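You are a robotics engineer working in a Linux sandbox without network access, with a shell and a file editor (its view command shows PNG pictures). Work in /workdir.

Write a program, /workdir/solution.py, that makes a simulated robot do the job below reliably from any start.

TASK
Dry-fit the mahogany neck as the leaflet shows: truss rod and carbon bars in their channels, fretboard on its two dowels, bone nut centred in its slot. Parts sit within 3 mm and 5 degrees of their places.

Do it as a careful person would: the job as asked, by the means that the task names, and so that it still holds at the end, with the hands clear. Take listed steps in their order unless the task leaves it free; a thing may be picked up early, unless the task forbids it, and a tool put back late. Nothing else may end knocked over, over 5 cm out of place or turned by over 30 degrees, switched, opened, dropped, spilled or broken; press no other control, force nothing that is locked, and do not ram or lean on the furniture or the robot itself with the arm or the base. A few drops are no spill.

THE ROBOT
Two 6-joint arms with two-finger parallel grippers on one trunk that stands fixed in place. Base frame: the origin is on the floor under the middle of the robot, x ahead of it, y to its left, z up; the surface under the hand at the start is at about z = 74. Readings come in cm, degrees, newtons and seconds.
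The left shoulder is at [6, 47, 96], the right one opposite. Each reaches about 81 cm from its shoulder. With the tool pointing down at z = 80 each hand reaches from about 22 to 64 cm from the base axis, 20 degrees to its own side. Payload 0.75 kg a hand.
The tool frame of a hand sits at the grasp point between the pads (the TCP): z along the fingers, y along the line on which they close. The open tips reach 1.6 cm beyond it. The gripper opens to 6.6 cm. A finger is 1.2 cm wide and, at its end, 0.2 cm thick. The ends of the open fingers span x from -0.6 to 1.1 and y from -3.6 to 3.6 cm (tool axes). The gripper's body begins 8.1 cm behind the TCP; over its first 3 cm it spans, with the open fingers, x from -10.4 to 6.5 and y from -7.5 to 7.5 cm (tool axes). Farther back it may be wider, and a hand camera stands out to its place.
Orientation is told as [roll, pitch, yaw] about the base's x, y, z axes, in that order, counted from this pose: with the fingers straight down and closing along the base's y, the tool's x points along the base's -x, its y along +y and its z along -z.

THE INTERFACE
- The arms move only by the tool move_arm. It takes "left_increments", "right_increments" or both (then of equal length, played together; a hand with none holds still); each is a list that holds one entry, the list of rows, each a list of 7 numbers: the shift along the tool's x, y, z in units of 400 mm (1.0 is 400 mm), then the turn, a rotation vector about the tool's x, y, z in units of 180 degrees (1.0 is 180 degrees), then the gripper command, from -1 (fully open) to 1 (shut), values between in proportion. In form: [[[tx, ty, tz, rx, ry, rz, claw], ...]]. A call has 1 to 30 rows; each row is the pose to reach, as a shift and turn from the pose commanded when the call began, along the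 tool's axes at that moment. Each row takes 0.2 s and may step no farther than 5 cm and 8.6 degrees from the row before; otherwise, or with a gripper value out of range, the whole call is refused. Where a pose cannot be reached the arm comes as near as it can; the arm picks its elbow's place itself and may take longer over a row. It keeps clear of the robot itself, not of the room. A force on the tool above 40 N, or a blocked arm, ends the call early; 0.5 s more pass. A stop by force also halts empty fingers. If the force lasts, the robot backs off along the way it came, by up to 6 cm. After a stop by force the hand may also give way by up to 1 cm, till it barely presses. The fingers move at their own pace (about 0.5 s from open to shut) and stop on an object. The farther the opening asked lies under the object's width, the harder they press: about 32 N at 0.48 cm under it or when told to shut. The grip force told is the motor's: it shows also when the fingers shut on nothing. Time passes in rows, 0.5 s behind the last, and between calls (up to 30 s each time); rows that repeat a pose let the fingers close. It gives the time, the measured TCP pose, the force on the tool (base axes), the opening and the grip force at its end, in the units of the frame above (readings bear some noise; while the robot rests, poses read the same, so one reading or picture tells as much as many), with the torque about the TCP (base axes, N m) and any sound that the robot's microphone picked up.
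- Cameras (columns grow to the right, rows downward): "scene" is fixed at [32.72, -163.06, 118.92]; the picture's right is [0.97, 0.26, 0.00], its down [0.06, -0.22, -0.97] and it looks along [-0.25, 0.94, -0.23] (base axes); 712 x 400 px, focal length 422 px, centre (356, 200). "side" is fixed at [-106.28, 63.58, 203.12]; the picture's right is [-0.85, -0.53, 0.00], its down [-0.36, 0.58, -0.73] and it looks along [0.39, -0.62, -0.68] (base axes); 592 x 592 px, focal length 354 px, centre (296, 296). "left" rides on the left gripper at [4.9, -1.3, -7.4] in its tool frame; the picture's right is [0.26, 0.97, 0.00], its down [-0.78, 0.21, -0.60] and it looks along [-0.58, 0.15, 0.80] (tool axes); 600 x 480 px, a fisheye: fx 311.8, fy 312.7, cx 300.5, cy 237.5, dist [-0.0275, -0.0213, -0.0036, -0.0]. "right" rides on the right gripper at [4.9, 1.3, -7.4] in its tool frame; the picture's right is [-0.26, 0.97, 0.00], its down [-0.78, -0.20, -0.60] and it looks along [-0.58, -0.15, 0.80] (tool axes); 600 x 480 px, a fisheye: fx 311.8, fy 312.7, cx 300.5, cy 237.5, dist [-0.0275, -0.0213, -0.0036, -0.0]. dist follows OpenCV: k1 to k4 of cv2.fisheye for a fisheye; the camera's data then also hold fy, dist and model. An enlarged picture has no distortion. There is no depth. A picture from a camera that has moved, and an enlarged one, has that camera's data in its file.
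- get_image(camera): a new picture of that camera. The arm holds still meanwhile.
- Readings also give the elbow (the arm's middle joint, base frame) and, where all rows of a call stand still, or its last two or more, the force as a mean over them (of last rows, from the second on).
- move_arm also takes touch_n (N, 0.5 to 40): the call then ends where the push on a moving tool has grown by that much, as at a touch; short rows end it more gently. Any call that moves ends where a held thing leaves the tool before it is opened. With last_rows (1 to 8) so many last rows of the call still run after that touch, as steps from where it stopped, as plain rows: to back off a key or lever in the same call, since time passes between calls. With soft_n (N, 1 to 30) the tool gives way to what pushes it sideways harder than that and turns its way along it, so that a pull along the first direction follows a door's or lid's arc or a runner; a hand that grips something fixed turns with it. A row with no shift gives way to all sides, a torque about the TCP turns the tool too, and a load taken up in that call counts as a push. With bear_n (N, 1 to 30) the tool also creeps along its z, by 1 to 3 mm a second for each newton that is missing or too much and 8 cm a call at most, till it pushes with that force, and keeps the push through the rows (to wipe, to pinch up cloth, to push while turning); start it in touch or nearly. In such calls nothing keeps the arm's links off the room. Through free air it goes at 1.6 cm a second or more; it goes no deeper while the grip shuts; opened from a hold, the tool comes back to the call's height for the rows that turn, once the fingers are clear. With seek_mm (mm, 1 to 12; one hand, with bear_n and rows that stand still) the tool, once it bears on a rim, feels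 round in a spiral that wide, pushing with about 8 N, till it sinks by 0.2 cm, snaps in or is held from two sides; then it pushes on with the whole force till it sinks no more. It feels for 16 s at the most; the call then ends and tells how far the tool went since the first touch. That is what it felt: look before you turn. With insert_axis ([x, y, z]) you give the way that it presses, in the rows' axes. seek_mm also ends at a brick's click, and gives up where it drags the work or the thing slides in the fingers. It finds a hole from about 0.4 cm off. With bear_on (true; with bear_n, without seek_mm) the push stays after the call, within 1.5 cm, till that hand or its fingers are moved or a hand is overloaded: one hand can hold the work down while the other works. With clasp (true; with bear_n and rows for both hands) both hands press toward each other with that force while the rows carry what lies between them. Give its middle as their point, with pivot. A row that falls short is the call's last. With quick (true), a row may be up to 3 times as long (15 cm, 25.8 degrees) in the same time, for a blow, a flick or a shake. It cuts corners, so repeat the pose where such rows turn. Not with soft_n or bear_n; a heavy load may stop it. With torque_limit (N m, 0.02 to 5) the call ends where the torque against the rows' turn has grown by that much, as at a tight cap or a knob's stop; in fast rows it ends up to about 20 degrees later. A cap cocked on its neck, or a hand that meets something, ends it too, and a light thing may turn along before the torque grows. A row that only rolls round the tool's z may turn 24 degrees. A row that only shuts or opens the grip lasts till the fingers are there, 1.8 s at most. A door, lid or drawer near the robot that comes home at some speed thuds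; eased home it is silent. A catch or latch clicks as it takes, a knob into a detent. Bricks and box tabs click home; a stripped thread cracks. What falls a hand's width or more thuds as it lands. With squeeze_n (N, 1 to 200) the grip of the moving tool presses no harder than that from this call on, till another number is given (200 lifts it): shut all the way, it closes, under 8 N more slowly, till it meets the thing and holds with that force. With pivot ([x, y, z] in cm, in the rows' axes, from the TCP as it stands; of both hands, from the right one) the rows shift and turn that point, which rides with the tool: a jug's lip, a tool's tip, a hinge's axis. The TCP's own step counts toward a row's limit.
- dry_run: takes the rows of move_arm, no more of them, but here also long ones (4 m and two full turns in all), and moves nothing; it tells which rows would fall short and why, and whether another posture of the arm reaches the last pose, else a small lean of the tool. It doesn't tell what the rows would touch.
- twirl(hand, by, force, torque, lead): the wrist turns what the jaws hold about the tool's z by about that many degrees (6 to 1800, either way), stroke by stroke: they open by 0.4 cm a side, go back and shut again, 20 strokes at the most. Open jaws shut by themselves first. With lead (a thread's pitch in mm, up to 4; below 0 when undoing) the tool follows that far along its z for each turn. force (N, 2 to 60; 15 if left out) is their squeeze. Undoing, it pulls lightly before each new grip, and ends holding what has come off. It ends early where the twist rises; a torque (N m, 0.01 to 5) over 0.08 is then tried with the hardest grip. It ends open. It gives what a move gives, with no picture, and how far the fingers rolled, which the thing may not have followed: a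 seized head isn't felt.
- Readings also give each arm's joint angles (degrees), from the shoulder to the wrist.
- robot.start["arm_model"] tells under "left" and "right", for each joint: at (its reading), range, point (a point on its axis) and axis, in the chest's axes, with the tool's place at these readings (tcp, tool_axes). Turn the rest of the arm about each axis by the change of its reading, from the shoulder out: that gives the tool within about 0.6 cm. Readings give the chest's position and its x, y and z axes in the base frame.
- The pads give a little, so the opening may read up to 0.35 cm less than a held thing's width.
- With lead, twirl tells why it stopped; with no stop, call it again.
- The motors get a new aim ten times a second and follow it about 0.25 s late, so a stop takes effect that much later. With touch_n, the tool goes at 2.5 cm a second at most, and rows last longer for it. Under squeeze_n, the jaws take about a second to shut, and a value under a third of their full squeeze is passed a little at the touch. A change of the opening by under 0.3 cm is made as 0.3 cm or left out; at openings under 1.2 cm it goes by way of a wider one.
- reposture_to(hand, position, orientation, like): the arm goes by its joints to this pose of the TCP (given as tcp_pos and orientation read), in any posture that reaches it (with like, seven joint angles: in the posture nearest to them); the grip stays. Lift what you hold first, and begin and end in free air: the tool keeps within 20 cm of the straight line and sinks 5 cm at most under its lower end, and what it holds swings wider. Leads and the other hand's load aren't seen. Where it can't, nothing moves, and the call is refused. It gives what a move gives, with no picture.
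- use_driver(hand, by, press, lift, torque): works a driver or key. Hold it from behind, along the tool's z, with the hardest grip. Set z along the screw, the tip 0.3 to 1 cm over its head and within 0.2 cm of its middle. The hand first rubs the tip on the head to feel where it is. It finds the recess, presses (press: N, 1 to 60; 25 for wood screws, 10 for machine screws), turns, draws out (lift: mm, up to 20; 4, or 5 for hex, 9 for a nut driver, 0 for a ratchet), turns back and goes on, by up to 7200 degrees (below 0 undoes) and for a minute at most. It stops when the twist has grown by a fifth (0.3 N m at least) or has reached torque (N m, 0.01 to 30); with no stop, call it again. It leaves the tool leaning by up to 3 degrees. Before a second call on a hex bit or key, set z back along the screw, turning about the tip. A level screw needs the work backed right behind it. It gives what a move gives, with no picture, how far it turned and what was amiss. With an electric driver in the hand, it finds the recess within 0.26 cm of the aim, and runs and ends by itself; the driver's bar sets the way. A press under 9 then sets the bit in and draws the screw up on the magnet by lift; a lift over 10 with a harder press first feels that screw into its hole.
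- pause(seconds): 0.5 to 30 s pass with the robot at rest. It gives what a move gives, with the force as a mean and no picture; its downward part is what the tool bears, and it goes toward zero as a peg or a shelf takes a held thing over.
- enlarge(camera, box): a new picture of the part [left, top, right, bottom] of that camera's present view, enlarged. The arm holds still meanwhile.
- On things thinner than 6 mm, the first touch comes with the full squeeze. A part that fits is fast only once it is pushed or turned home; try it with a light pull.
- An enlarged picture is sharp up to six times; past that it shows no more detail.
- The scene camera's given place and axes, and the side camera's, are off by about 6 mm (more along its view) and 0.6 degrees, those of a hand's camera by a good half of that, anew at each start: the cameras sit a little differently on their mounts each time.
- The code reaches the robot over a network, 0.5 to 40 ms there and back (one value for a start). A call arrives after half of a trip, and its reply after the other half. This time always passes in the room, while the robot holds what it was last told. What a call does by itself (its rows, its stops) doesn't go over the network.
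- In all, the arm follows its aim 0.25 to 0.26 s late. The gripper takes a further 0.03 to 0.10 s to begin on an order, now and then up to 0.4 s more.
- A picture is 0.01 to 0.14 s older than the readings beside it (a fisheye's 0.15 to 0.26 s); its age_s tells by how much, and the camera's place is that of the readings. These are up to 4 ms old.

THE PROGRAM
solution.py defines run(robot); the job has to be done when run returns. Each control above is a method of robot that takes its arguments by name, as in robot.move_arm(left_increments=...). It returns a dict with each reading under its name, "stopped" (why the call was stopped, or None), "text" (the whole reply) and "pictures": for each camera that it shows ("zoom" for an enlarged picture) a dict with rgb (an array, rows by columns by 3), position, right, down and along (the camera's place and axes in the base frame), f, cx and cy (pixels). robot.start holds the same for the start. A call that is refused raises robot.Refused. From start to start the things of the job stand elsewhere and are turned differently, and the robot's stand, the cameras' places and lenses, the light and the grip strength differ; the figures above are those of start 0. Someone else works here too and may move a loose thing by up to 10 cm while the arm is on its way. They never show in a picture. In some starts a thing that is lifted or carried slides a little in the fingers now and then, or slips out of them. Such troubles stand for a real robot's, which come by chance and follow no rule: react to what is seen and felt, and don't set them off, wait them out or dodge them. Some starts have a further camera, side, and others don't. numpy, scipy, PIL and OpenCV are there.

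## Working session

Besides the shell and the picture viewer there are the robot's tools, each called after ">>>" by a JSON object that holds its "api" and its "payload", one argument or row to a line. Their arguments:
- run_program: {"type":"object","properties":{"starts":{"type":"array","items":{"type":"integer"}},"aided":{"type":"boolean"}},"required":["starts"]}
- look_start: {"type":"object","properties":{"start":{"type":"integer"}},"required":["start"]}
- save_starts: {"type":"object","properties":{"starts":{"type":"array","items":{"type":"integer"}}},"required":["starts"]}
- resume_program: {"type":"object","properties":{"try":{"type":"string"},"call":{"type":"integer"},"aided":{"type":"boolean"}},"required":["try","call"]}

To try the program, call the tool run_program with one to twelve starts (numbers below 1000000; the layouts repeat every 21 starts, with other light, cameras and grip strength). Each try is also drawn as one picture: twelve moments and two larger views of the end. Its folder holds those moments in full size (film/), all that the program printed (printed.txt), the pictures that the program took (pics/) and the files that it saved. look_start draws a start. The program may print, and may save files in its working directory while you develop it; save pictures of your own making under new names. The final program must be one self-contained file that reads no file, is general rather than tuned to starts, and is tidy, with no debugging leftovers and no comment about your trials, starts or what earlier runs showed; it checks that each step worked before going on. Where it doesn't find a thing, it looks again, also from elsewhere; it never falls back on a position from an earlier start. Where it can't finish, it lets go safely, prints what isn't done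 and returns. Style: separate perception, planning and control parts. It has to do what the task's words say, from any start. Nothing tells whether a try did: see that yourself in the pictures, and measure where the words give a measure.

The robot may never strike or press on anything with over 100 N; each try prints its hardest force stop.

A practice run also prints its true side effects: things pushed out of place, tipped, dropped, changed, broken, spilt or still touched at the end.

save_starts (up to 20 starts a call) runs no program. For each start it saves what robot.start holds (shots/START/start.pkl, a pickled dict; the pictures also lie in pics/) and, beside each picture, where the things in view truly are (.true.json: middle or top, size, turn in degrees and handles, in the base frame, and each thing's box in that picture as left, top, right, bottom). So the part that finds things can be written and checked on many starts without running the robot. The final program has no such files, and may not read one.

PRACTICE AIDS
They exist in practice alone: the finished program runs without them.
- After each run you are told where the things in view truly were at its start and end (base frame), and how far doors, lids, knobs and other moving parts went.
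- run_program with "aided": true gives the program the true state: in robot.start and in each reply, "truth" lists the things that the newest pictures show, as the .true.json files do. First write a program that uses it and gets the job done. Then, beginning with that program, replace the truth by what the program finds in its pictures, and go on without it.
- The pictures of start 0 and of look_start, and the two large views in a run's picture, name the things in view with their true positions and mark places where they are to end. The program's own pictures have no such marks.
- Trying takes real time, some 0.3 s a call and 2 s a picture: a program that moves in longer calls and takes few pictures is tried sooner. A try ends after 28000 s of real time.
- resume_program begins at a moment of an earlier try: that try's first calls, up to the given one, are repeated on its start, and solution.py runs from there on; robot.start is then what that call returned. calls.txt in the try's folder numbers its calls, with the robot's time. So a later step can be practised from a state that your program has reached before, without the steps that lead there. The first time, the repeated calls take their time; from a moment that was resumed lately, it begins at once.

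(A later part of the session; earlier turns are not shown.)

```bash
cd /workdir && cat src/80_job.py | sed -n 340,580p
```

```text
        raise OutOfReach("the truss rod cannot be turned upright")

    def stand_up(self, rod, hand=None):
        """Turns the truss rod, which lies on its side and may be in a hand already, upright.

        It is laid on its rest, taken anew with the hand leaning one way, and put down with the hand leaning the other way.
        """
        lying = replace(rod, kind=ROD_ON_ITS_SIDE, width=LYING_ROD.size[0])
        rod.earlier, rod.place, rod.on_its_side = rod.place, None, False
        if hand:
            hand.held = lying
        righting = self.plan_righting(lying, hand)
        self.note("plan", lying, righting)
        if not hand:
            fetching = self.plan(lying, lying.place, righting.start, seat=0)
            hand = fetching.hand
            self.pick(lying, fetching)
        self.set_down(hand, righting.start)
        hand.busy = False
        self.pick(lying, righting)
        self.set_down(righting.hand, righting.goal)
        rod.place, righting.hand.busy = pose(origin(righting.goal) - 0.2 * Z, levelled(righting.goal)), False

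    def shove_block(self, part):
        """Shoves the dowel block away from a small part that is close beside it; tells whether it does."""
        block, body = self.stands.get(BLOCK), part.shape.solids_at(part.place)
        if block is None or self.shoves > 1 or clearance(carry(block, BLOCK.wires), body) > 1.3:
            return False
        sides = np.vstack([block[:3, :2].T, -block[:3, :2].T])
        way = sides[(sides @ (origin(block) - origin(part.place))).argmax()]
        middle = origin(block) - way * BLOCK.size[0] / 2 + Z * BLOCK.size[2] / 2
        edges = [middle + offset * np.cross(Z, way) for offset in signed(1, 2, 3)]
        edge = min(edges, key=lambda edge: norm(edge - middle) + 9 * (clearance(edge - 0.6 * way, body) < 0.7))
        if clearance(carry(shifted(block, 2.2 * way), BLOCK.wires), self.solids(BLOCK, part)) < 0.2:
            return False
        self.shoves += 1
        self.rake(edge + 0.12 * Z, way, 2.0)
        self.take_stock()
        return True

    def press(self, part, mark, depth, slide):
        """Presses a part down above one of its marks by some depth, and slides it.

        The tips meet a dowel with their long edge, since a corner would slip off it.
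        """
        spot = point(part.place, (*(0.9 * mark[:2]), 0)) + Z * part.shape.size[2] / 2
        tools = fingertip_poses([spot + 0.25 * Z], range(0, 360, 15), X if part.kind is DOWEL_KIND else Y)
        if part.kind.long and slide.any():
            tools = tools[(abs(tools[:, 2, 0]) > 0.3) | (abs(tools[:, 1, 0]) > 0.9)]
        hand, tool = plan_touch(self.hands, tools, 0, self.solids(part))
        self.poise(hand, tool, 0)
        touch = point(hand.tool @ inverse(tool), spot + 0.25 * Z)
        hand.sink(touch, touch[2] - spot[2] + depth + 0.05, part.kind.across, 0.08, part.kind.firmness)
        if slide.any():
            hand.nudge(np.outer(np.arange(1, 8 if part.kind.long else 3) * 0.15, -Z))
            hand.slide(slide)
        hand.rise(3.5)
        hand.grip(2)
        return hand

    def straighten(self, nut):
        """Pushes a nut that leans, or stands beside its slot, back against the fretboard's end; returns the hand."""
        face = carry(nut.place, nut.shape.corners)[:, 1].max()
        return self.rake(np.array([origin(nut.place)[0], face, NECK_TOP + 0.85]), -Y, face - NUT_SLOT[1] + 0.2)

    def push_home(self, rod, distance):
        """Pushes the truss rod along its channel by its heel end, with the fingertips edgewise if they can; returns the hand."""
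        spots = point(rod.place, -Y * ROD.size[1] / 2) - np.outer((0.7, 1.0, 1.3), Y)
        try:
            hand, tool = plan_touch(self.hands, fingertip_poses(spots, (0, 180)), 0, self.solids(), 0.12)
        except OutOfReach:
            hand, tool = plan_touch(self.hands, fingertip_poses(spots, range(0, 360, 15)), 0, self.solids(), 0.12)
        return self.stroke(hand, tool, Y, distance + 0.3, ROD.solids_at(rod.place))

    def confirm(self, hand, part, goal):
        """Looks whether a part that was let go sits at its goal; presses it home if it stands proud or has slid."""
        kind, along = part.kind, goal[:3, 1] * (part.kind is not DOWEL_KIND)
        others = toppled(goal) if kind is DOWEL_KIND else shifted(goal, -np.outer(np.arange(0.7, kind.play, 0.7), along))
        for extra in (0, 0.1, 0.2, 0.3, None):
            if kind is BAR_KIND and lies_flush(self.side_views(part, goal), goal, 0.2):
                part.place = part.goal = goal
                return
            marks, last, part.place = self.marks(hand, kind, goal), part.place, goal
            hand.busy = True
            self.measure(hand, part, marks, kind.slack, kind.doubt, origin(goal), [last, *others])
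            hand.busy = False
            offsets = self.offsets(part, goal, marks)
            heights, slid = offsets[:, 2], offsets.mean(axis=0) @ along
            astray = abs(offsets - slid * along)[:, :2].max()
            if heights.min() < -0.3 or astray > (0.9 if kind is NUT_KIND else 0.45) or abs(slid) > 1.5 + kind.play:
                break
            askew, short = kind is NUT_KIND and nut_is_askew(offsets), kind.play > 0 and slid < -0.15
            if heights.max() < 0.18 and np.all(abs(offsets[:, :2]) < kind.tolerance) and not (askew or short and extra == 0):
                part.goal = goal
                return
            if extra is None:
                break
            if askew:
                hand = self.straighten(part)
            elif short and slid < -0.4 and heights.max() < 0.3:
                hand = self.push_home(part, -slid)
            else:
                slide = (0.3 * short - slid) * along * (abs(slid) > 0.15)
                hand = self.press(part, marks[heights[:2].argmax()], max(0, heights[:2].max()) + extra, slide)
        raise Trouble(f"the {kind.name} is not seated")

    def stand_by(self, part):
        """Brings the hand that is nearer to a part to where it sees it."""
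        hand = self.nearer_hand(origin(part.place))
        self.view_from(hand, origin(part.place), np.array([-10, 0, 20]))
        return hand

    def free_goals(self, kind):
        taken = [origin(part.goal) for part in self.parts if part.kind is kind and part.goal is not None]
        return [goal for goal in kind.goals if all(norm(origin(goal) - spot) > 0.5 for spot in taken)]

    def plan(self, part, start, goal, seat=None, limit=25.0):
        seat = part.kind.seat if seat is None else seat
        return plan_transfer(self.hands, part.kind, start, goal, self.solids(part), seat, limit)

    def can_take_out(self, part, goal):
        """A dowel is never taken out of its seat again: when it sticks, the neck comes up with it."""
        return part.kind is not DOWEL_KIND and self.plan(part, part.place, goal).hand is not None

    def places_for(self, part, attitude=UPRIGHT):
        """Free places for a part. On the rod's rest it keeps away from small parts that stand higher than that."""
        small = [solid for other in self.parts if not other.kind.long and other.place is not None
                 for solid in other.shape.solids_at(other.place) if solid.corners[:, 2].max() > ROD_REST.size[2] - 0.1]
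        solids = self.solids(part) + [solid.grown(0.8) for solid in small if part.kind.long]
        return resting_places(part, self.stands.get(ROD_REST), solids, attitude)

    def relay(self, part, goals, limit=25.0, attitude=UPRIGHT):
        """Moves a part to a place from which a goal costs less than the limit; tells whether there was one."""
        for place in self.places_for(part, attitude):
            if any(self.plan(part, place, goal, limit=limit).hand for goal in goals):
                transfer = self.plan(part, part.place, place, seat=0)
                if transfer.hand:
                    self.note("plan", part, transfer)
                    self.pick(part, transfer)
                    self.set_down(transfer.hand, transfer.goal)
                    part.place, transfer.hand.busy = place, False
                    return True
        return False

    def make_easier(self, part, goals, cost):
        """Does something that makes it easier to fetch a part; tells whether there was anything."""
        if part.kind is BOARD_KIND and self.draw_nearer(part):
            return True
        if self.relay(part, goals, min(25, cost - 1.5)):
            return True
        if part.fallen and np.isinf(cost) and self.relay(part, self.places_for(part)[:8], attitude=part.shape.stances[1][0]):
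            return True
        if part.kind is BOARD_KIND and np.isinf(cost):
            return self.heave(part) or self.rake_free(part)
        return not part.kind.long and (self.shove_block(part) or np.isinf(cost) and self.rake_along(part))

    def advance(self, kind):
        """Seats one part of a kind, or makes that easier: by clearing it of small parts, or by moving it."""
        self.note("state")
        loose = [part for part in self.parts if part.goal is None and part.place is not None]
        goals = self.free_goals(kind)
        for part, goal in itertools.product((part for part in loose if part.kind is kind), goals):
            goal = part.nearest(goal)
            if part.on_its_side:
                return self.stand_up(part)
            if part.engages(goal) and not (part.stubborn and self.can_take_out(part, goal)):
                part.stubborn = True
                return self.confirm(self.stand_by(part), part, goal)
        options = [(self.plan(part, part.place, goal), part) for part in loose if part.kind is kind for goal in goals]
        if not options:
            raise Trouble(f"the {kind.name} was not found")
        transfer, part = min(options, key=lambda option: option[0].cost)
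        for small in (small for small in loose if kind.long and not small.kind.long):
            if clearance(carry(small.place, small.shape.wires), part.shape.solids_at(part.place)) < 0.3:
                if self.relay(small, small.kind.goals):
                    return
        if transfer.cost > kind.ease and self.make_easier(part, goals, transfer.cost):
            return
        self.note("plan", part, transfer)
        if not transfer.hand:
            raise Trouble(f"the {kind.name} is out of reach")
        self.pick(part, transfer)
        if kind is ROD_KIND and transfer.hand.opening > 0.72:
            return self.stand_up(part, transfer.hand)
        self.seat(transfer.hand, transfer.goal)
        self.confirm(transfer.hand, part, transfer.goal)

    def fit_all(self, kind):
        for _ in range(10):
            if not self.free_goals(kind):
                return
            self.advance(kind)
        raise Trouble(f"the {kind.name} does not get nearer to its seat")

    def put_back(self, hand):
        """Frees a hand: its part goes back to where it was, or to a free place."""
        part = hand.held
        solids = self.solids(part)
        free = self.places_for(part)
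        choices = (part.home, *free) if part.kind in (ROD_KIND, BAR_KIND) else (*free, part.home)
        places = (easiest_pose(hand, place, solids) for place in choices)
        with suppress(Trouble):
            hand.rest()
            self.check_grip(hand)
            for place in itertools.islice((place for place in places if place is not None), 5):
                with suppress(Trouble):
                    hand.rise(1.5)
                    return self.set_down(hand, place)
                self.check_grip(hand)
            hand.push(12, 8)
            self.release(hand)

    def let_go(self):
        """Puts down what the hands hold, and takes them away."""
        for hand in self.hands:
            if hand.held:
                self.put_back(hand)
            hand.held, hand.busy = None, False
        for hand in self.hands:
            with suppress(Trouble):
                self.park(hand)

    def work(self):
        """Does the job, and takes stock anew after each setback; returns the kinds that are left undone."""
        for _ in range(self.PATIENCE):
            try:
                self.take_stock()
                for kind in KINDS:
                    self.fit_all(kind)
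                break
            except (Trouble, np.linalg.LinAlgError) as trouble:
                print(f"Setback: {trouble}.")
            finally:
                self.let_go()
        return [kind for kind in KINDS if self.free_goals(kind)]


def run(robot):
    undone = Fitter(robot).work()
    print("Not fitted: " + ", ".join(kind.name for kind in undone) + "." if undone else "All parts are seated.")
```

```bash
cd /workdir && cat src/50_planning.py
```

```text
# ======================================================================================================
# Planning: postures, clearances, routes, viewpoints and grasps
# ======================================================================================================
FINGER_POINTS = np.vstack([FINGER[0].wires(0.3), FINGER[1].wires(1.2)])
PALM_POINTS = np.vstack([solid.wires(2.0) for solid in (*PALM, LENS_HOUSING)])


def strain(q):
    """How awkward postures are: about 0 if easy, infinite if out of range or near a singularity."""
    q = q / DEG
    margins = np.stack([100 - abs(q[..., 0]), 68.2 - q[..., 1], q[..., 1] + 40, q[..., 2] - 24, 155 - q[..., 2],
                        120 - abs(q[..., 3]), q[..., 4] - 16, 118 - q[..., 4], 170 - abs(q[..., 5])], axis=-1)
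    return np.where(margins.min(axis=-1) > 0, np.exp(-np.maximum(margins, 0) / 6).sum(axis=-1), np.inf)


def bent(q, least):
    """Postures with the elbow drawn in, where it is straighter than the least angle, and the shoulder short of its stop."""
    q = q + np.maximum(0, least - q[..., 2:3]) * (0, -0.5, 1, 0, -0.5, 0)
    return q - np.maximum(0, q[..., 1:2] - 69.8 * DEG) * (0, 1, 0, 0, 0, 0)


def gripper_solids(tool, opening):
    return [solid.at(tool) for solid in (*finger_solids(opening), *PALM, LENS_HOUSING)]


def finger_points(opening):
    return np.vstack([carry(place, FINGER_POINTS) for place in finger_places(opening)])


def arm_balls(linkage, q):
    """Balls that enclose an arm: centres in the base frame, and radii."""
    tool, joints, _ = linkage.chain(q)
    links = [joints[..., a, :] * (1 - t) + joints[..., a + 1, :] * t for a in (1, 2) for t in (0.25, 0.5, 0.75, 1)]
    hand = carry(tool, [(0, 0, -15), (0, 4.5, -9.5), (0, -4.5, -9.5), (-7.5, 0, -12), (4, 0, -9), (0, 0, -3)])
    return np.concatenate([np.stack(links, axis=-2), hand], axis=-2), np.r_[[4.5] * 8, 5, 4.5, 4.5, 4, 3.5, 5.5]


def arm_gap(hand, q, other, other_q):
    (mine, radii), (theirs, _) = arm_balls(hand.linkage, q), arm_balls(other.linkage, other_q)
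    return (norm(mine[..., None, :] - theirs) - radii[:, None] - radii).min(axis=(-1, -2))


def home_posture(hand):
    return hand.linkage.inverse(pose((26, 0.85 * hand.linkage.shoulder[1], 100), turn(np.pi, Y)))


def joint_steps(start, end):
    count = int(np.ceil(np.max(abs(end - start) / (np.array([3, 3, 4, 6, 6, 7]) * DEG)))) + 1
    return np.linspace(start, end, count + 1)[1:]


def plan_route(hand, goal, solids, other):
    """Joint readings that lead up, across and down to a tool pose, as low as is safe; None if there are none."""
    start, joints = hand.tool, hand.calibration.joints
    body = np.vstack([finger_points(hand.opening)[::3], PALM_POINTS])
    if hand.held:
        wires = carry(hand.held.hold, hand.held.shape.wires[::3])
        body = np.vstack([body, wires, wires - hand.held.overhang * start[2, :3]])
    slight = norm(twist_between(start, goal, origin(start))[3:]) < 50 * DEG
    for height in (0, 5.5, 7, 9, 12, 16):
        top, over = (shifted(end, Z * max(0, height - carry(end, body)[:, 2].min())) for end in (start, goal))
        if slight:
            across = joints(between(top, over, 3, 6 * DEG))
        else:
            across = joint_steps(joints(top), joints(over))
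        if not np.isfinite(strain(across)).all():
            across = joint_steps(joints(top), joints(over))
        if clearance(carry(hand.calibration.tool(across), body), [BENCH, *solids]) < 1.8:
            continue
        path = np.vstack([joints(between(start, top, 1.2, DEG)), across, joints(between(over, goal, 1.2, DEG))])
        gaps = arm_gap(hand, path, other, other.q)
        if np.isfinite(strain(path[len(path) // 2:])).all() and gaps.min() > min(3.0, gaps[0] - 0.5):
            return path
    return None


def sight_information(camera, shape, place, screens):
    """What a sharp picture of this camera would tell about a shape's pose, leaving aside its apparent size."""
    eye, edges = origin(camera), placed(shape.edges[shape.edges["spacing"] > 0.03 * min(shape.size.max(), 20)], place)
    facing = dot(edges["faces"], (edges["point"] - eye)[:, None]) < 0
    edges = edges[(facing[:, 0] != facing[:, 1]) & (unit(edges["point"] - eye) @ camera[:3, 2] > 0.75)]
    for solid in screens:
        edges = edges[~solid.hides(eye, edges["point"], -0.05)]
    sight = edges["point"] - eye
    across = np.cross(unit(sight), edges["tangent"])
    slopes = np.column_stack([across, np.cross(edges["point"] - origin(place), across), np.sign(dot(across, edges["inward"]))])
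    slopes /= np.hypot(0.08, 0.004 * norm(sight))[:, None]
    full = slopes.T @ slopes
    return full[:6, :6] - np.outer(full[6, :6], full[6, :6]) / (full[6, 6] + shape.fuzz ** -2)


def viewpoints(hand, spot, solids, other, other_postures):
    """Safe tool poses that show a spot clear of the fingers: (eye, tool pose, effort) for each eye."""
    sights = np.array([turn(around * DEG, Z) @ turn(-up * DEG, Y) @ X
                       for up in (28, 40, 54, 70, 84) for around in range(0, 360, 24 if up < 60 else 60)])
    eyes = np.vstack([spot + distance * sights for distance in (20, 27, 36, 47)])
    ahead = unit(spot - eyes)
    level = unit(np.cross(ahead, Z))
    upright = np.stack([np.cross(level, ahead), level, ahead], axis=-1)
    rotations = upright[:, None] @ turn(np.arange(8) * np.pi / 4, Z) @ turn(14 * DEG, Y)
    tools = pose(eyes[:, None] - rotations @ origin(hand.mount), rotations)
    q = hand.calibration.joints(tools, rounds=0)
    effort = 2 * strain(q) + 0.15 * norm(q - hand.q) + 0.3 * abs(q[..., 3])
    landmarks = carry(inverse(tools), [(0, y, NECK_TOP) for y in (-31, -26, -18, -8, 2, 10, 15, 22, 29)])
    shown = unit(landmarks - origin(hand.mount)) @ hand.mount[:3, 2] > 0.72
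    for finger in finger_solids(FULL_OPENING):
        shown &= ~finger.hides(origin(hand.mount), landmarks, 0.2)
    effort += 0.25 * (~shown).sum(axis=-1)
    for other_q in other_postures:
        effort[arm_gap(hand, q, other, other_q) < 6] = np.inf
    body, found = np.vstack([finger_points(FULL_OPENING)[::12], PALM_POINTS[::3]]), []
    for eye, choices, efforts in zip(eyes, tools, effort):
        tool = choices[efforts.argmin()]
        points = carry(tool, body)
        if efforts.min() < 5 and points[:, 2].min() > 9 and clearance(points, solids) > 2.9:
            found.append((eye, tool, efforts.min()))
    return found


def best_viewpoints(observer, worker, shape, place, marks, slack, solids):
    """Two rankings of tool poses, whose best together best make up for what the worker's camera cannot tell.

    The observer turns to the first of the marks, and all of them are to be found within their slack.
    """
    marks = carry(place, marks)
    screens = [solid for solid in solids if solid.distance(marks).min() < 10] + gripper_solids(worker.tool, worker.opening)
    known = 0.5 * sight_information(worker.tool @ worker.mount, shape, place, screens) + np.diag(spread(0.3, 4) ** -2)
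    options = viewpoints(observer, marks[0], solids, worker, [worker.q])
    if not options:
        return []
    eyes, tools, efforts = map(np.array, zip(*options))
    gains = np.array([sight_information(tool @ observer.mount, shape, place, screens) for tool in tools])
    slopes = point_slopes(marks - origin(place)) / np.ravel(slack)[:, None]
    errors = np.einsum("ij,abji->ab", slopes.T @ slopes, np.linalg.inv(known + gains + gains[:, None]))
    efforts += norm(eyes - marks[0]) / 15
    costs = 4 * np.log(errors) + efforts + efforts[:, None] + 1.5 * dot(*np.broadcast_arrays(
        unit(eyes - marks[0]), unit(eyes - marks[0])[:, None])) ** 2
    pair = sorted(np.unravel_index(costs.argmin(), costs.shape), key=lambda i: -norm(origin(tools[i] - observer.tool)))
    return [tools[np.argsort(costs[partner])[:5]] for partner in pair]


def open_width(width):
    return min(FULL_OPENING, width + 1.0)


def roomy_width(tool, width, solids):
    """An opening that keeps the fingers as far from a part as from what is around it."""
    for opening in (min(FULL_OPENING, width + 2 * gap) for gap in (1.4, 1.1, 0.8)):
        fingers = carry(tool, finger_points(opening))
        if clearance(fingers, solids) > (opening - width) / 3 and clearance(fingers, [BENCH]) > 0:
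            return opening
    return open_width(width)


def way_out(tool):
    """The steepest way up along which the pads keep their distance from what lies between them."""
    return unit(Z - tool[2, 1] * tool[:3, 1])


def finger_room(tool, width, solids):
    """The fingers' least distance from the solids between gripping and letting go. Open ones may brush the bench."""
    shut, opened = (carry(tool, finger_points(opening)) for opening in (width, open_width(width)))
    return min(clearance(shut, [BENCH, *solids]), clearance(opened, solids), clearance(opened, [BENCH]) + 0.2)


def crowding(tool, width, solids, least):
    """A cost for gripping or letting go at a pose; infinite if the hand has no room there."""
    room, above = finger_room(tool, width, solids), shifted(tool, 2.4 * way_out(tool))
    if room < least or finger_room(above, width, solids) < 0.7 or clearance(carry(tool, PALM_POINTS), [BENCH, *solids]) < 1:
        return np.inf
    return 0.1 / (max(room, 0) + 0.1)


@dataclass
class Transfer:
    """A way to bring a part elsewhere: the hand, the grasp, and the part's equivalent poses that go with it."""
    cost: float = np.inf
    hand: object = None
    grasp: np.ndarray = None
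    start: np.ndarray = None
    goal: np.ndarray = None


def plan_transfer(hands, kind, start, goal, solids, seat, limit=25.0):
    """The cheapest grasp that both takes a part from its start and sinks it far enough into its goal.

    A stretched arm lands at uneven heights, which would knock the fretboard's ends on the dowels.
    """
    best, raised = Transfer(limit), max(seat - (0.1 if kind.long else 0.18), 0.05) * Z
    grasps = kind.grasps if seat else np.concatenate([kind.grasps, *kind.rough_grasps])
    for hand in hands:
        ends = []
        for place, lift, care in ((start, 0 * Z, 0), (goal, raised, 5 * (kind is BOARD_KIND and seat > 0))):
            places = place @ kind.symmetries
            tools = shifted(places @ grasps["tool"][:, None], lift)
            costs = np.full(tools.shape[:2], np.inf)
            steep = tools[..., 2, 2] < -0.52
            q = hand.calibration.joints(tools[steep], rounds=1)
            costs[steep] = strain(q) + (1 + tools[steep][:, 2, 2]) + care * np.exp(2 - q[:, 2] / (12 * DEG))
            ends.append((places, tools, costs))
        bounds = grasps["cost"] + ends[0][2].min(axis=1) + ends[1][2].min(axis=1)
        for index in np.argsort(bounds)[:250]:
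            if bounds[index] >= best.cost:
                break
            grasp, chosen = grasps[index], []
            total = grasp["cost"]
            for (places, tools, costs), least in zip(ends, (0.06, 0.02)):
                cheapest = np.inf, None
                for variant in np.argsort(costs[index]):
                    if total + costs[index, variant] < best.cost and costs[index, variant] < cheapest[0]:
                        cost = costs[index, variant] + crowding(tools[index, variant], grasp["width"], solids, least)
                        cheapest = min(cheapest, (cost, places[variant]), key=lambda entry: entry[0])
                total += cheapest[0]
                chosen.append(cheapest[1])
            if total < best.cost:
                best = Transfer(total, hand, grasp, *chosen)
    return best if best.hand else Transfer()


def release_height(tool, width, solids, most):
    """How far above its pose at the goal the tool has to stop, so that the fingers touch nothing."""
    heights = np.arange(0, most + 0.3, 0.03)
    return next((height for height in heights if finger_room(shifted(tool, height * Z), width, solids) > 0.03), np.inf)


def fingertip_poses(spots, headings, axis=Y):
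    """Tool poses that lean about an axis of the tool, with the lowest edge of the shut tips at one of the spots.

    The pads close along x turned by one of the headings.
    """
    leans = np.array([turn(heading * DEG, Z) @ POINTING_DOWN @ turn(lean * DEG, axis)
                      for heading in headings for lean in signed(15, 22, 30, 40, 48, 54)])
    corners = TIP - np.sign(np.round(leans[:, 2], 3)) * (np.ptp(TIP_X) / 2, 0.12, 0)
    return np.concatenate([pose(spot - dot(leans, corners[:, None]), leans) for spot in spots])


def plan_touch(hands, tools, opening, solids, room=-1.0, onward=0 * Z):
    """The hand and the one of the tool poses that suit each other best, with room to go onward by a shift."""
    costs = np.array([strain(hand.calibration.joints(tools, rounds=1)) for hand in hands]) + 8 * (1 + tools[:, 2, 2])
    for hand, index in zip(*np.unravel_index(np.argsort(costs, axis=None)[:np.isfinite(costs).sum()], costs.shape)):
        ends = shifted(tools[index], np.outer((0, 1), onward))
        fingers, palms = carry(ends, finger_points(opening)), carry(ends, PALM_POINTS).reshape(-1, 3)
        if min(clearance(fingers[0], solids), clearance(fingers[1], NECK.solids)) > room:
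            if clearance(palms, [BENCH, *solids]) > 1:
                return hands[hand], tools[index]
    raise OutOfReach("no hand can reach there")


def free_travel(tool, opening, way, solids):
    """How far the fingers can go along a way before they meet one of the solids."""
    fingers = carry(tool, finger_points(opening))
    return next((step for step in np.arange(0, 2, 0.05) if clearance(fingers + step * way, solids) < 0), 0.0)


class Swing:
    """Turns about the far cross bar of the fretboard's rest, which take the near one toward a shoulder.

    With a drift, the whole also goes lengthwise toward that shoulder, by that share of the distance.
    """
    OPENING = 3.0

    def __init__(self, rest, shoulder, drift=0.0):
        self.drift = drift
        self.way, self.along = (axis * np.sign(axis @ (shoulder - origin(rest))) for axis in rest[:3, :2].T)
        self.pivot, self.end = (origin(rest) + side * BOARD_SPAN * self.along for side in (-1, 1))

    def __call__(self, place, distance):
        twist = np.r_[self.drift * self.along, np.cross(self.along, self.way) / (2 * BOARD_SPAN)]
        return twisted(place, distance * twist, self.pivot)

    def room(self, points, most, solids):
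        """How far the near cross bar can go before one of the points comes close to a solid."""
        clear = (clearance(carry(self(pose(), distance), points), solids) > 0.2 for distance in np.arange(0.1, most, 0.1))
        return 0.1 * len(list(itertools.takewhile(bool, clear)))

    def plan_pull(self, hands, solids, distance):
        """The hand, and its pose before the end of the near cross bar, for a pull by a distance."""
        heading = np.arctan2(self.along[1], self.along[0]) / DEG
        tools = fingertip_poses([self.end + (BOARD_REST.size[0] / 2 + 0.8) * self.way + 0.45 * Z], (heading, heading + 180))
        onward = (distance - 0.6) * self.way + distance * self.drift * self.along
        return plan_touch(hands, tools, self.OPENING, solids, 0.15, onward)

    def longest_pull(self, hands, solids, most):
        """How far a hand has room to pull."""
        for distance in np.arange(most, 0.5, -0.3):
            with suppress(OutOfReach):
                self.plan_pull(hands, solids, distance)
                return distance
        return 0.0


def heaving_poses(place):
    """Poses that take the fretboard's heel up and round its other end till its middle is over the neck, then down on that."""
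    x, y, z = point(place, (0, BOARD_LENGTH / 2, -0.3))
    start, end = np.arctan2(-place[0, 1], place[1, 1]), -np.arcsin(2 * (x - np.sign(x)) / BOARD_LENGTH)
    stages = (0, 3, max(0, z - 0.5)), (0.15, 8.5, 0), (1, 17, 0), (1, 0, NECK_TOP + 0.1)
    from_end = pose((0, -BOARD_LENGTH / 2, 0.3))
    return [pose((x, y, height), turn(start + share * (end - start), Z) @ turn(-pitch * DEG, X)) @ from_end
            for share, pitch, height in stages]


def raking_room(shape, place, way, solids):
    """How far a shape can slide along a way, up to 3 cm, without running into a solid."""
    wires, steps = carry(place, shape.wires), np.arange(0, 3.1, 0.25)
    least = min(0, clearance(wires, solids)) - 0.1
    return max(itertools.takewhile(lambda step: clearance(wires + step * way, solids) > least, steps))


def righting_moves(rod_rest, aside):
    """Pairs of poses for the truss rod on its rest: on its side, so far from the middle, and rolled nearly upright."""
    def place(x, height):
        return rod_rest @ pose((x, 0, ROD_REST.size[2] + height), UPRIGHT if rod_rest[1, 1] > 0 else HALF_TURN)

    return [(place(start, 0.17), place(x, 0.45) @ pose(rotation=turn(roll * DEG, Y)))
            for start in (-aside, aside) for x in (-2.3, 2.3) for roll in (-72, 72)]


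def fetching_cost(hands, kind, start, solids):
    """How hard it is to bring a part to its goal, at once or by way of a relay."""
    goal = kind.goals[0]
    direct = plan_transfer(hands, kind, start, goal, solids, kind.seat, kind.ease).cost
    return min(direct, plan_transfer(hands, kind, start, shifted(goal, 6 * Z), solids, 0).cost + 1)


def plan_swing(hands, hand, rest, board, solids, rakes, pulled):
    """The swing toward a hand that makes the fretboard easiest to fetch, how far it goes, and how far the rest goes along.

    If none is enough, the fretboard's heel is brought as near as can be, and out beyond the end of the jig.
    """
    shoulder = point(hand.calibration.mounting(), hand.linkage.shoulder)
    swing, wires = Swing(rest, shoulder), carry(board, BOARD.wires)
    offsets = (carry(board, np.outer((-BOARD_SPAN, BOARD_SPAN), Y)) - origin(rest)) @ swing.way
    both = np.vstack([wires, carry(shifted(rest, 0.7 * swing.way), BOARD_REST.wires)])
    raking = swing.room(wires, 3.8 - offsets.clip(0).sum(), solids)
    pulling = swing.room(both, (7.5 - pulled) * (offsets[0] < 0.4), solids)
    pulling = swing.longest_pull(hands, solids + BOARD_REST.solids_at(rest) + BOARD.solids_at(board), pulling)
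    options = [(0.0, 0.0, 0.0), *((0.3 + 0.3 * rakes, share * raking, 0.0) for share in (1, 0.7)),
               *((0.8, share * pulling, share * pulling) for share in (1, 0.8))]
    costs = [effort + fetching_cost(hands, BOARD_KIND, swing(board, distance), solids + BOARD_REST.solids_at(swing(rest, along)))
             for effort, distance, along in options]
    if np.isfinite(min(costs)):
        return swing, *options[np.argmin(costs)][1:]
    if pulling < 1.5:
        return swing, raking, 0.0
    drifting = (Swing(rest, shoulder, drift / pulling) for drift in np.arange(2, 0.5, -0.1))
    roomy = (other for other in drifting if clearance(carry(other(board, pulling), BOARD.wires), solids) > 0.35)
    return next(roomy, swing), pulling, pulling


def is_free(shape, place, solids, room):
    points = np.vstack([shape.wires * (share, 1, 1) for share in (0.2, 0.6, 1)])
    return clearance(carry(shifted(place, 0.15 * Z), points), solids) > room


def resting_places(part, rod_rest, solids, attitude=UPRIGHT):
    """Free places near the robot where a part can be put down, the likeliest first."""
    shape, places = part.shape, []
    height = -(shape.corners @ attitude[2]).min()
    if not part.kind.long:
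        spots = sorted(itertools.product(range(-20, -7, 3), range(-28, 29, 4)), key=lambda spot: abs(spot[1] - 12))
        places = [pose((*spot, height), turn(yaw * DEG, Z) @ attitude) for spot in spots for yaw in (90, 45, 135, 0)]
    elif rod_rest is not None:
        rotation = UPRIGHT if rod_rest[1, 1] > 0 else HALF_TURN
        places = [rod_rest @ pose((x, y, ROD_REST.size[2] + height), rotation) for y in signed(4) for x in signed(2.5, 1.3)]
    free = (place for place in places if is_free(shape, place, solids, 0.1 if part.kind.long else 2.5))
    return list(itertools.islice(free, 40))


def flush_hold(hold, kind):
    """A part's pose in the tool frame once the pads have turned it flush with them."""
    if kind is DOWEL_KIND and abs(hold[1, 2]) < 0.8:
        return twisted(hold, np.r_[0 * Z, np.cross(hold[:3, 2], unit(hold[:3, 2] * (1, 0, 1)))], origin(hold))
    normal, foot = hold[:3, abs(hold[1, :3]).argmax()], point(hold, -Z * kind.shape.size[2] / 2)
    return twisted(hold, np.r_[0 * Z, np.cross(normal, Y) * np.sign(normal[1])], foot) if any(kind.cants) else hold


def canted(hand, place, foot):
    """A pose for the held part, rolled about its foot no more than the arm needs."""
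    part = hand.held
    cants = np.array(part.kind.cants) * DEG
    places = twisted(place, np.outer(cants, np.r_[0 * Z, place[:3, 1]]), foot)
    return places[(strain(hand.calibration.joints(places @ inverse(part.hold))) + (cants / 0.14) ** 2).argmin()]


def entry_pose(hand, goal, marks, onward):
    """Where the held part is offered to its goal."""
    kind, lead = hand.held.kind, point(goal, marks[0])
    shift, lean = kind.seat * Z - kind.backoff * onward, np.cross(Z, unit(lead - point(goal, marks[1]))) * kind.lean * DEG
    return canted(hand, twisted(goal, np.r_[shift, lean], lead), lead + shift)


def easiest_pose(hand, place, solids):
    """Of the held part's equivalent poses at a place, the one that suits the hand best; None if none does."""
    part = hand.held
    places = place @ part.kind.symmetries
    tools = places @ inverse(part.hold)
    costs = strain(hand.calibration.joints(tools)) + [crowding(tool, part.width, solids, -0.3) for tool in tools]
    return places[costs.argmin()] if np.isfinite(costs.min()) else None


def wiggle(across, depth, radius=0.3):
    """Shifts that rock a part down in a way that dies out: to and fro across a groove, or else in circles."""
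    shares = np.arange(1, 25) / 24
    sway = (turn(6 * np.pi * shares, Z) @ X) * (across if any(across) else 1)
    return radius * sway * np.minimum(1, np.minimum(6 * shares, 3 * (1 - shares)))[:, None] - np.outer(shares, depth * Z)


def feeling(across, attempt):
    """Where to offer a long part beside its seat, and the shifts that then take it in: down, with a wiggle or with a rub."""
    down = np.outer(np.arange(1, 5) * 0.1, -Z)
    if not any(across):
        return 0 * Z, np.vstack([down[:3], down[2] + wiggle(across, 0.35, 0.3 + 0.06 * (attempt % 3))])
    if attempt % 3 == 0:
        return 0 * Z, np.outer(np.arange(1, 8) * 0.1, -Z)
    across, shares = np.array(across, float), np.arange(1, 13) / 12
    over = down[-1] + np.outer(shares, 0.8 * across - 0.3 * Z)
    return -0.15 * across, np.vstack([down, over, over[-1] - np.outer(shares[2::3], 0.55 * across + 0.1 * Z)])


def scatter(across, attempt):
    """Where to offer a small part beside its seat: at first right on it, then a little off in ever new directions."""
    return 0.07 * min(1, attempt / 2) * (turn(2.4 * attempt, Z) @ Y) * (across if any(across) else 1)
```

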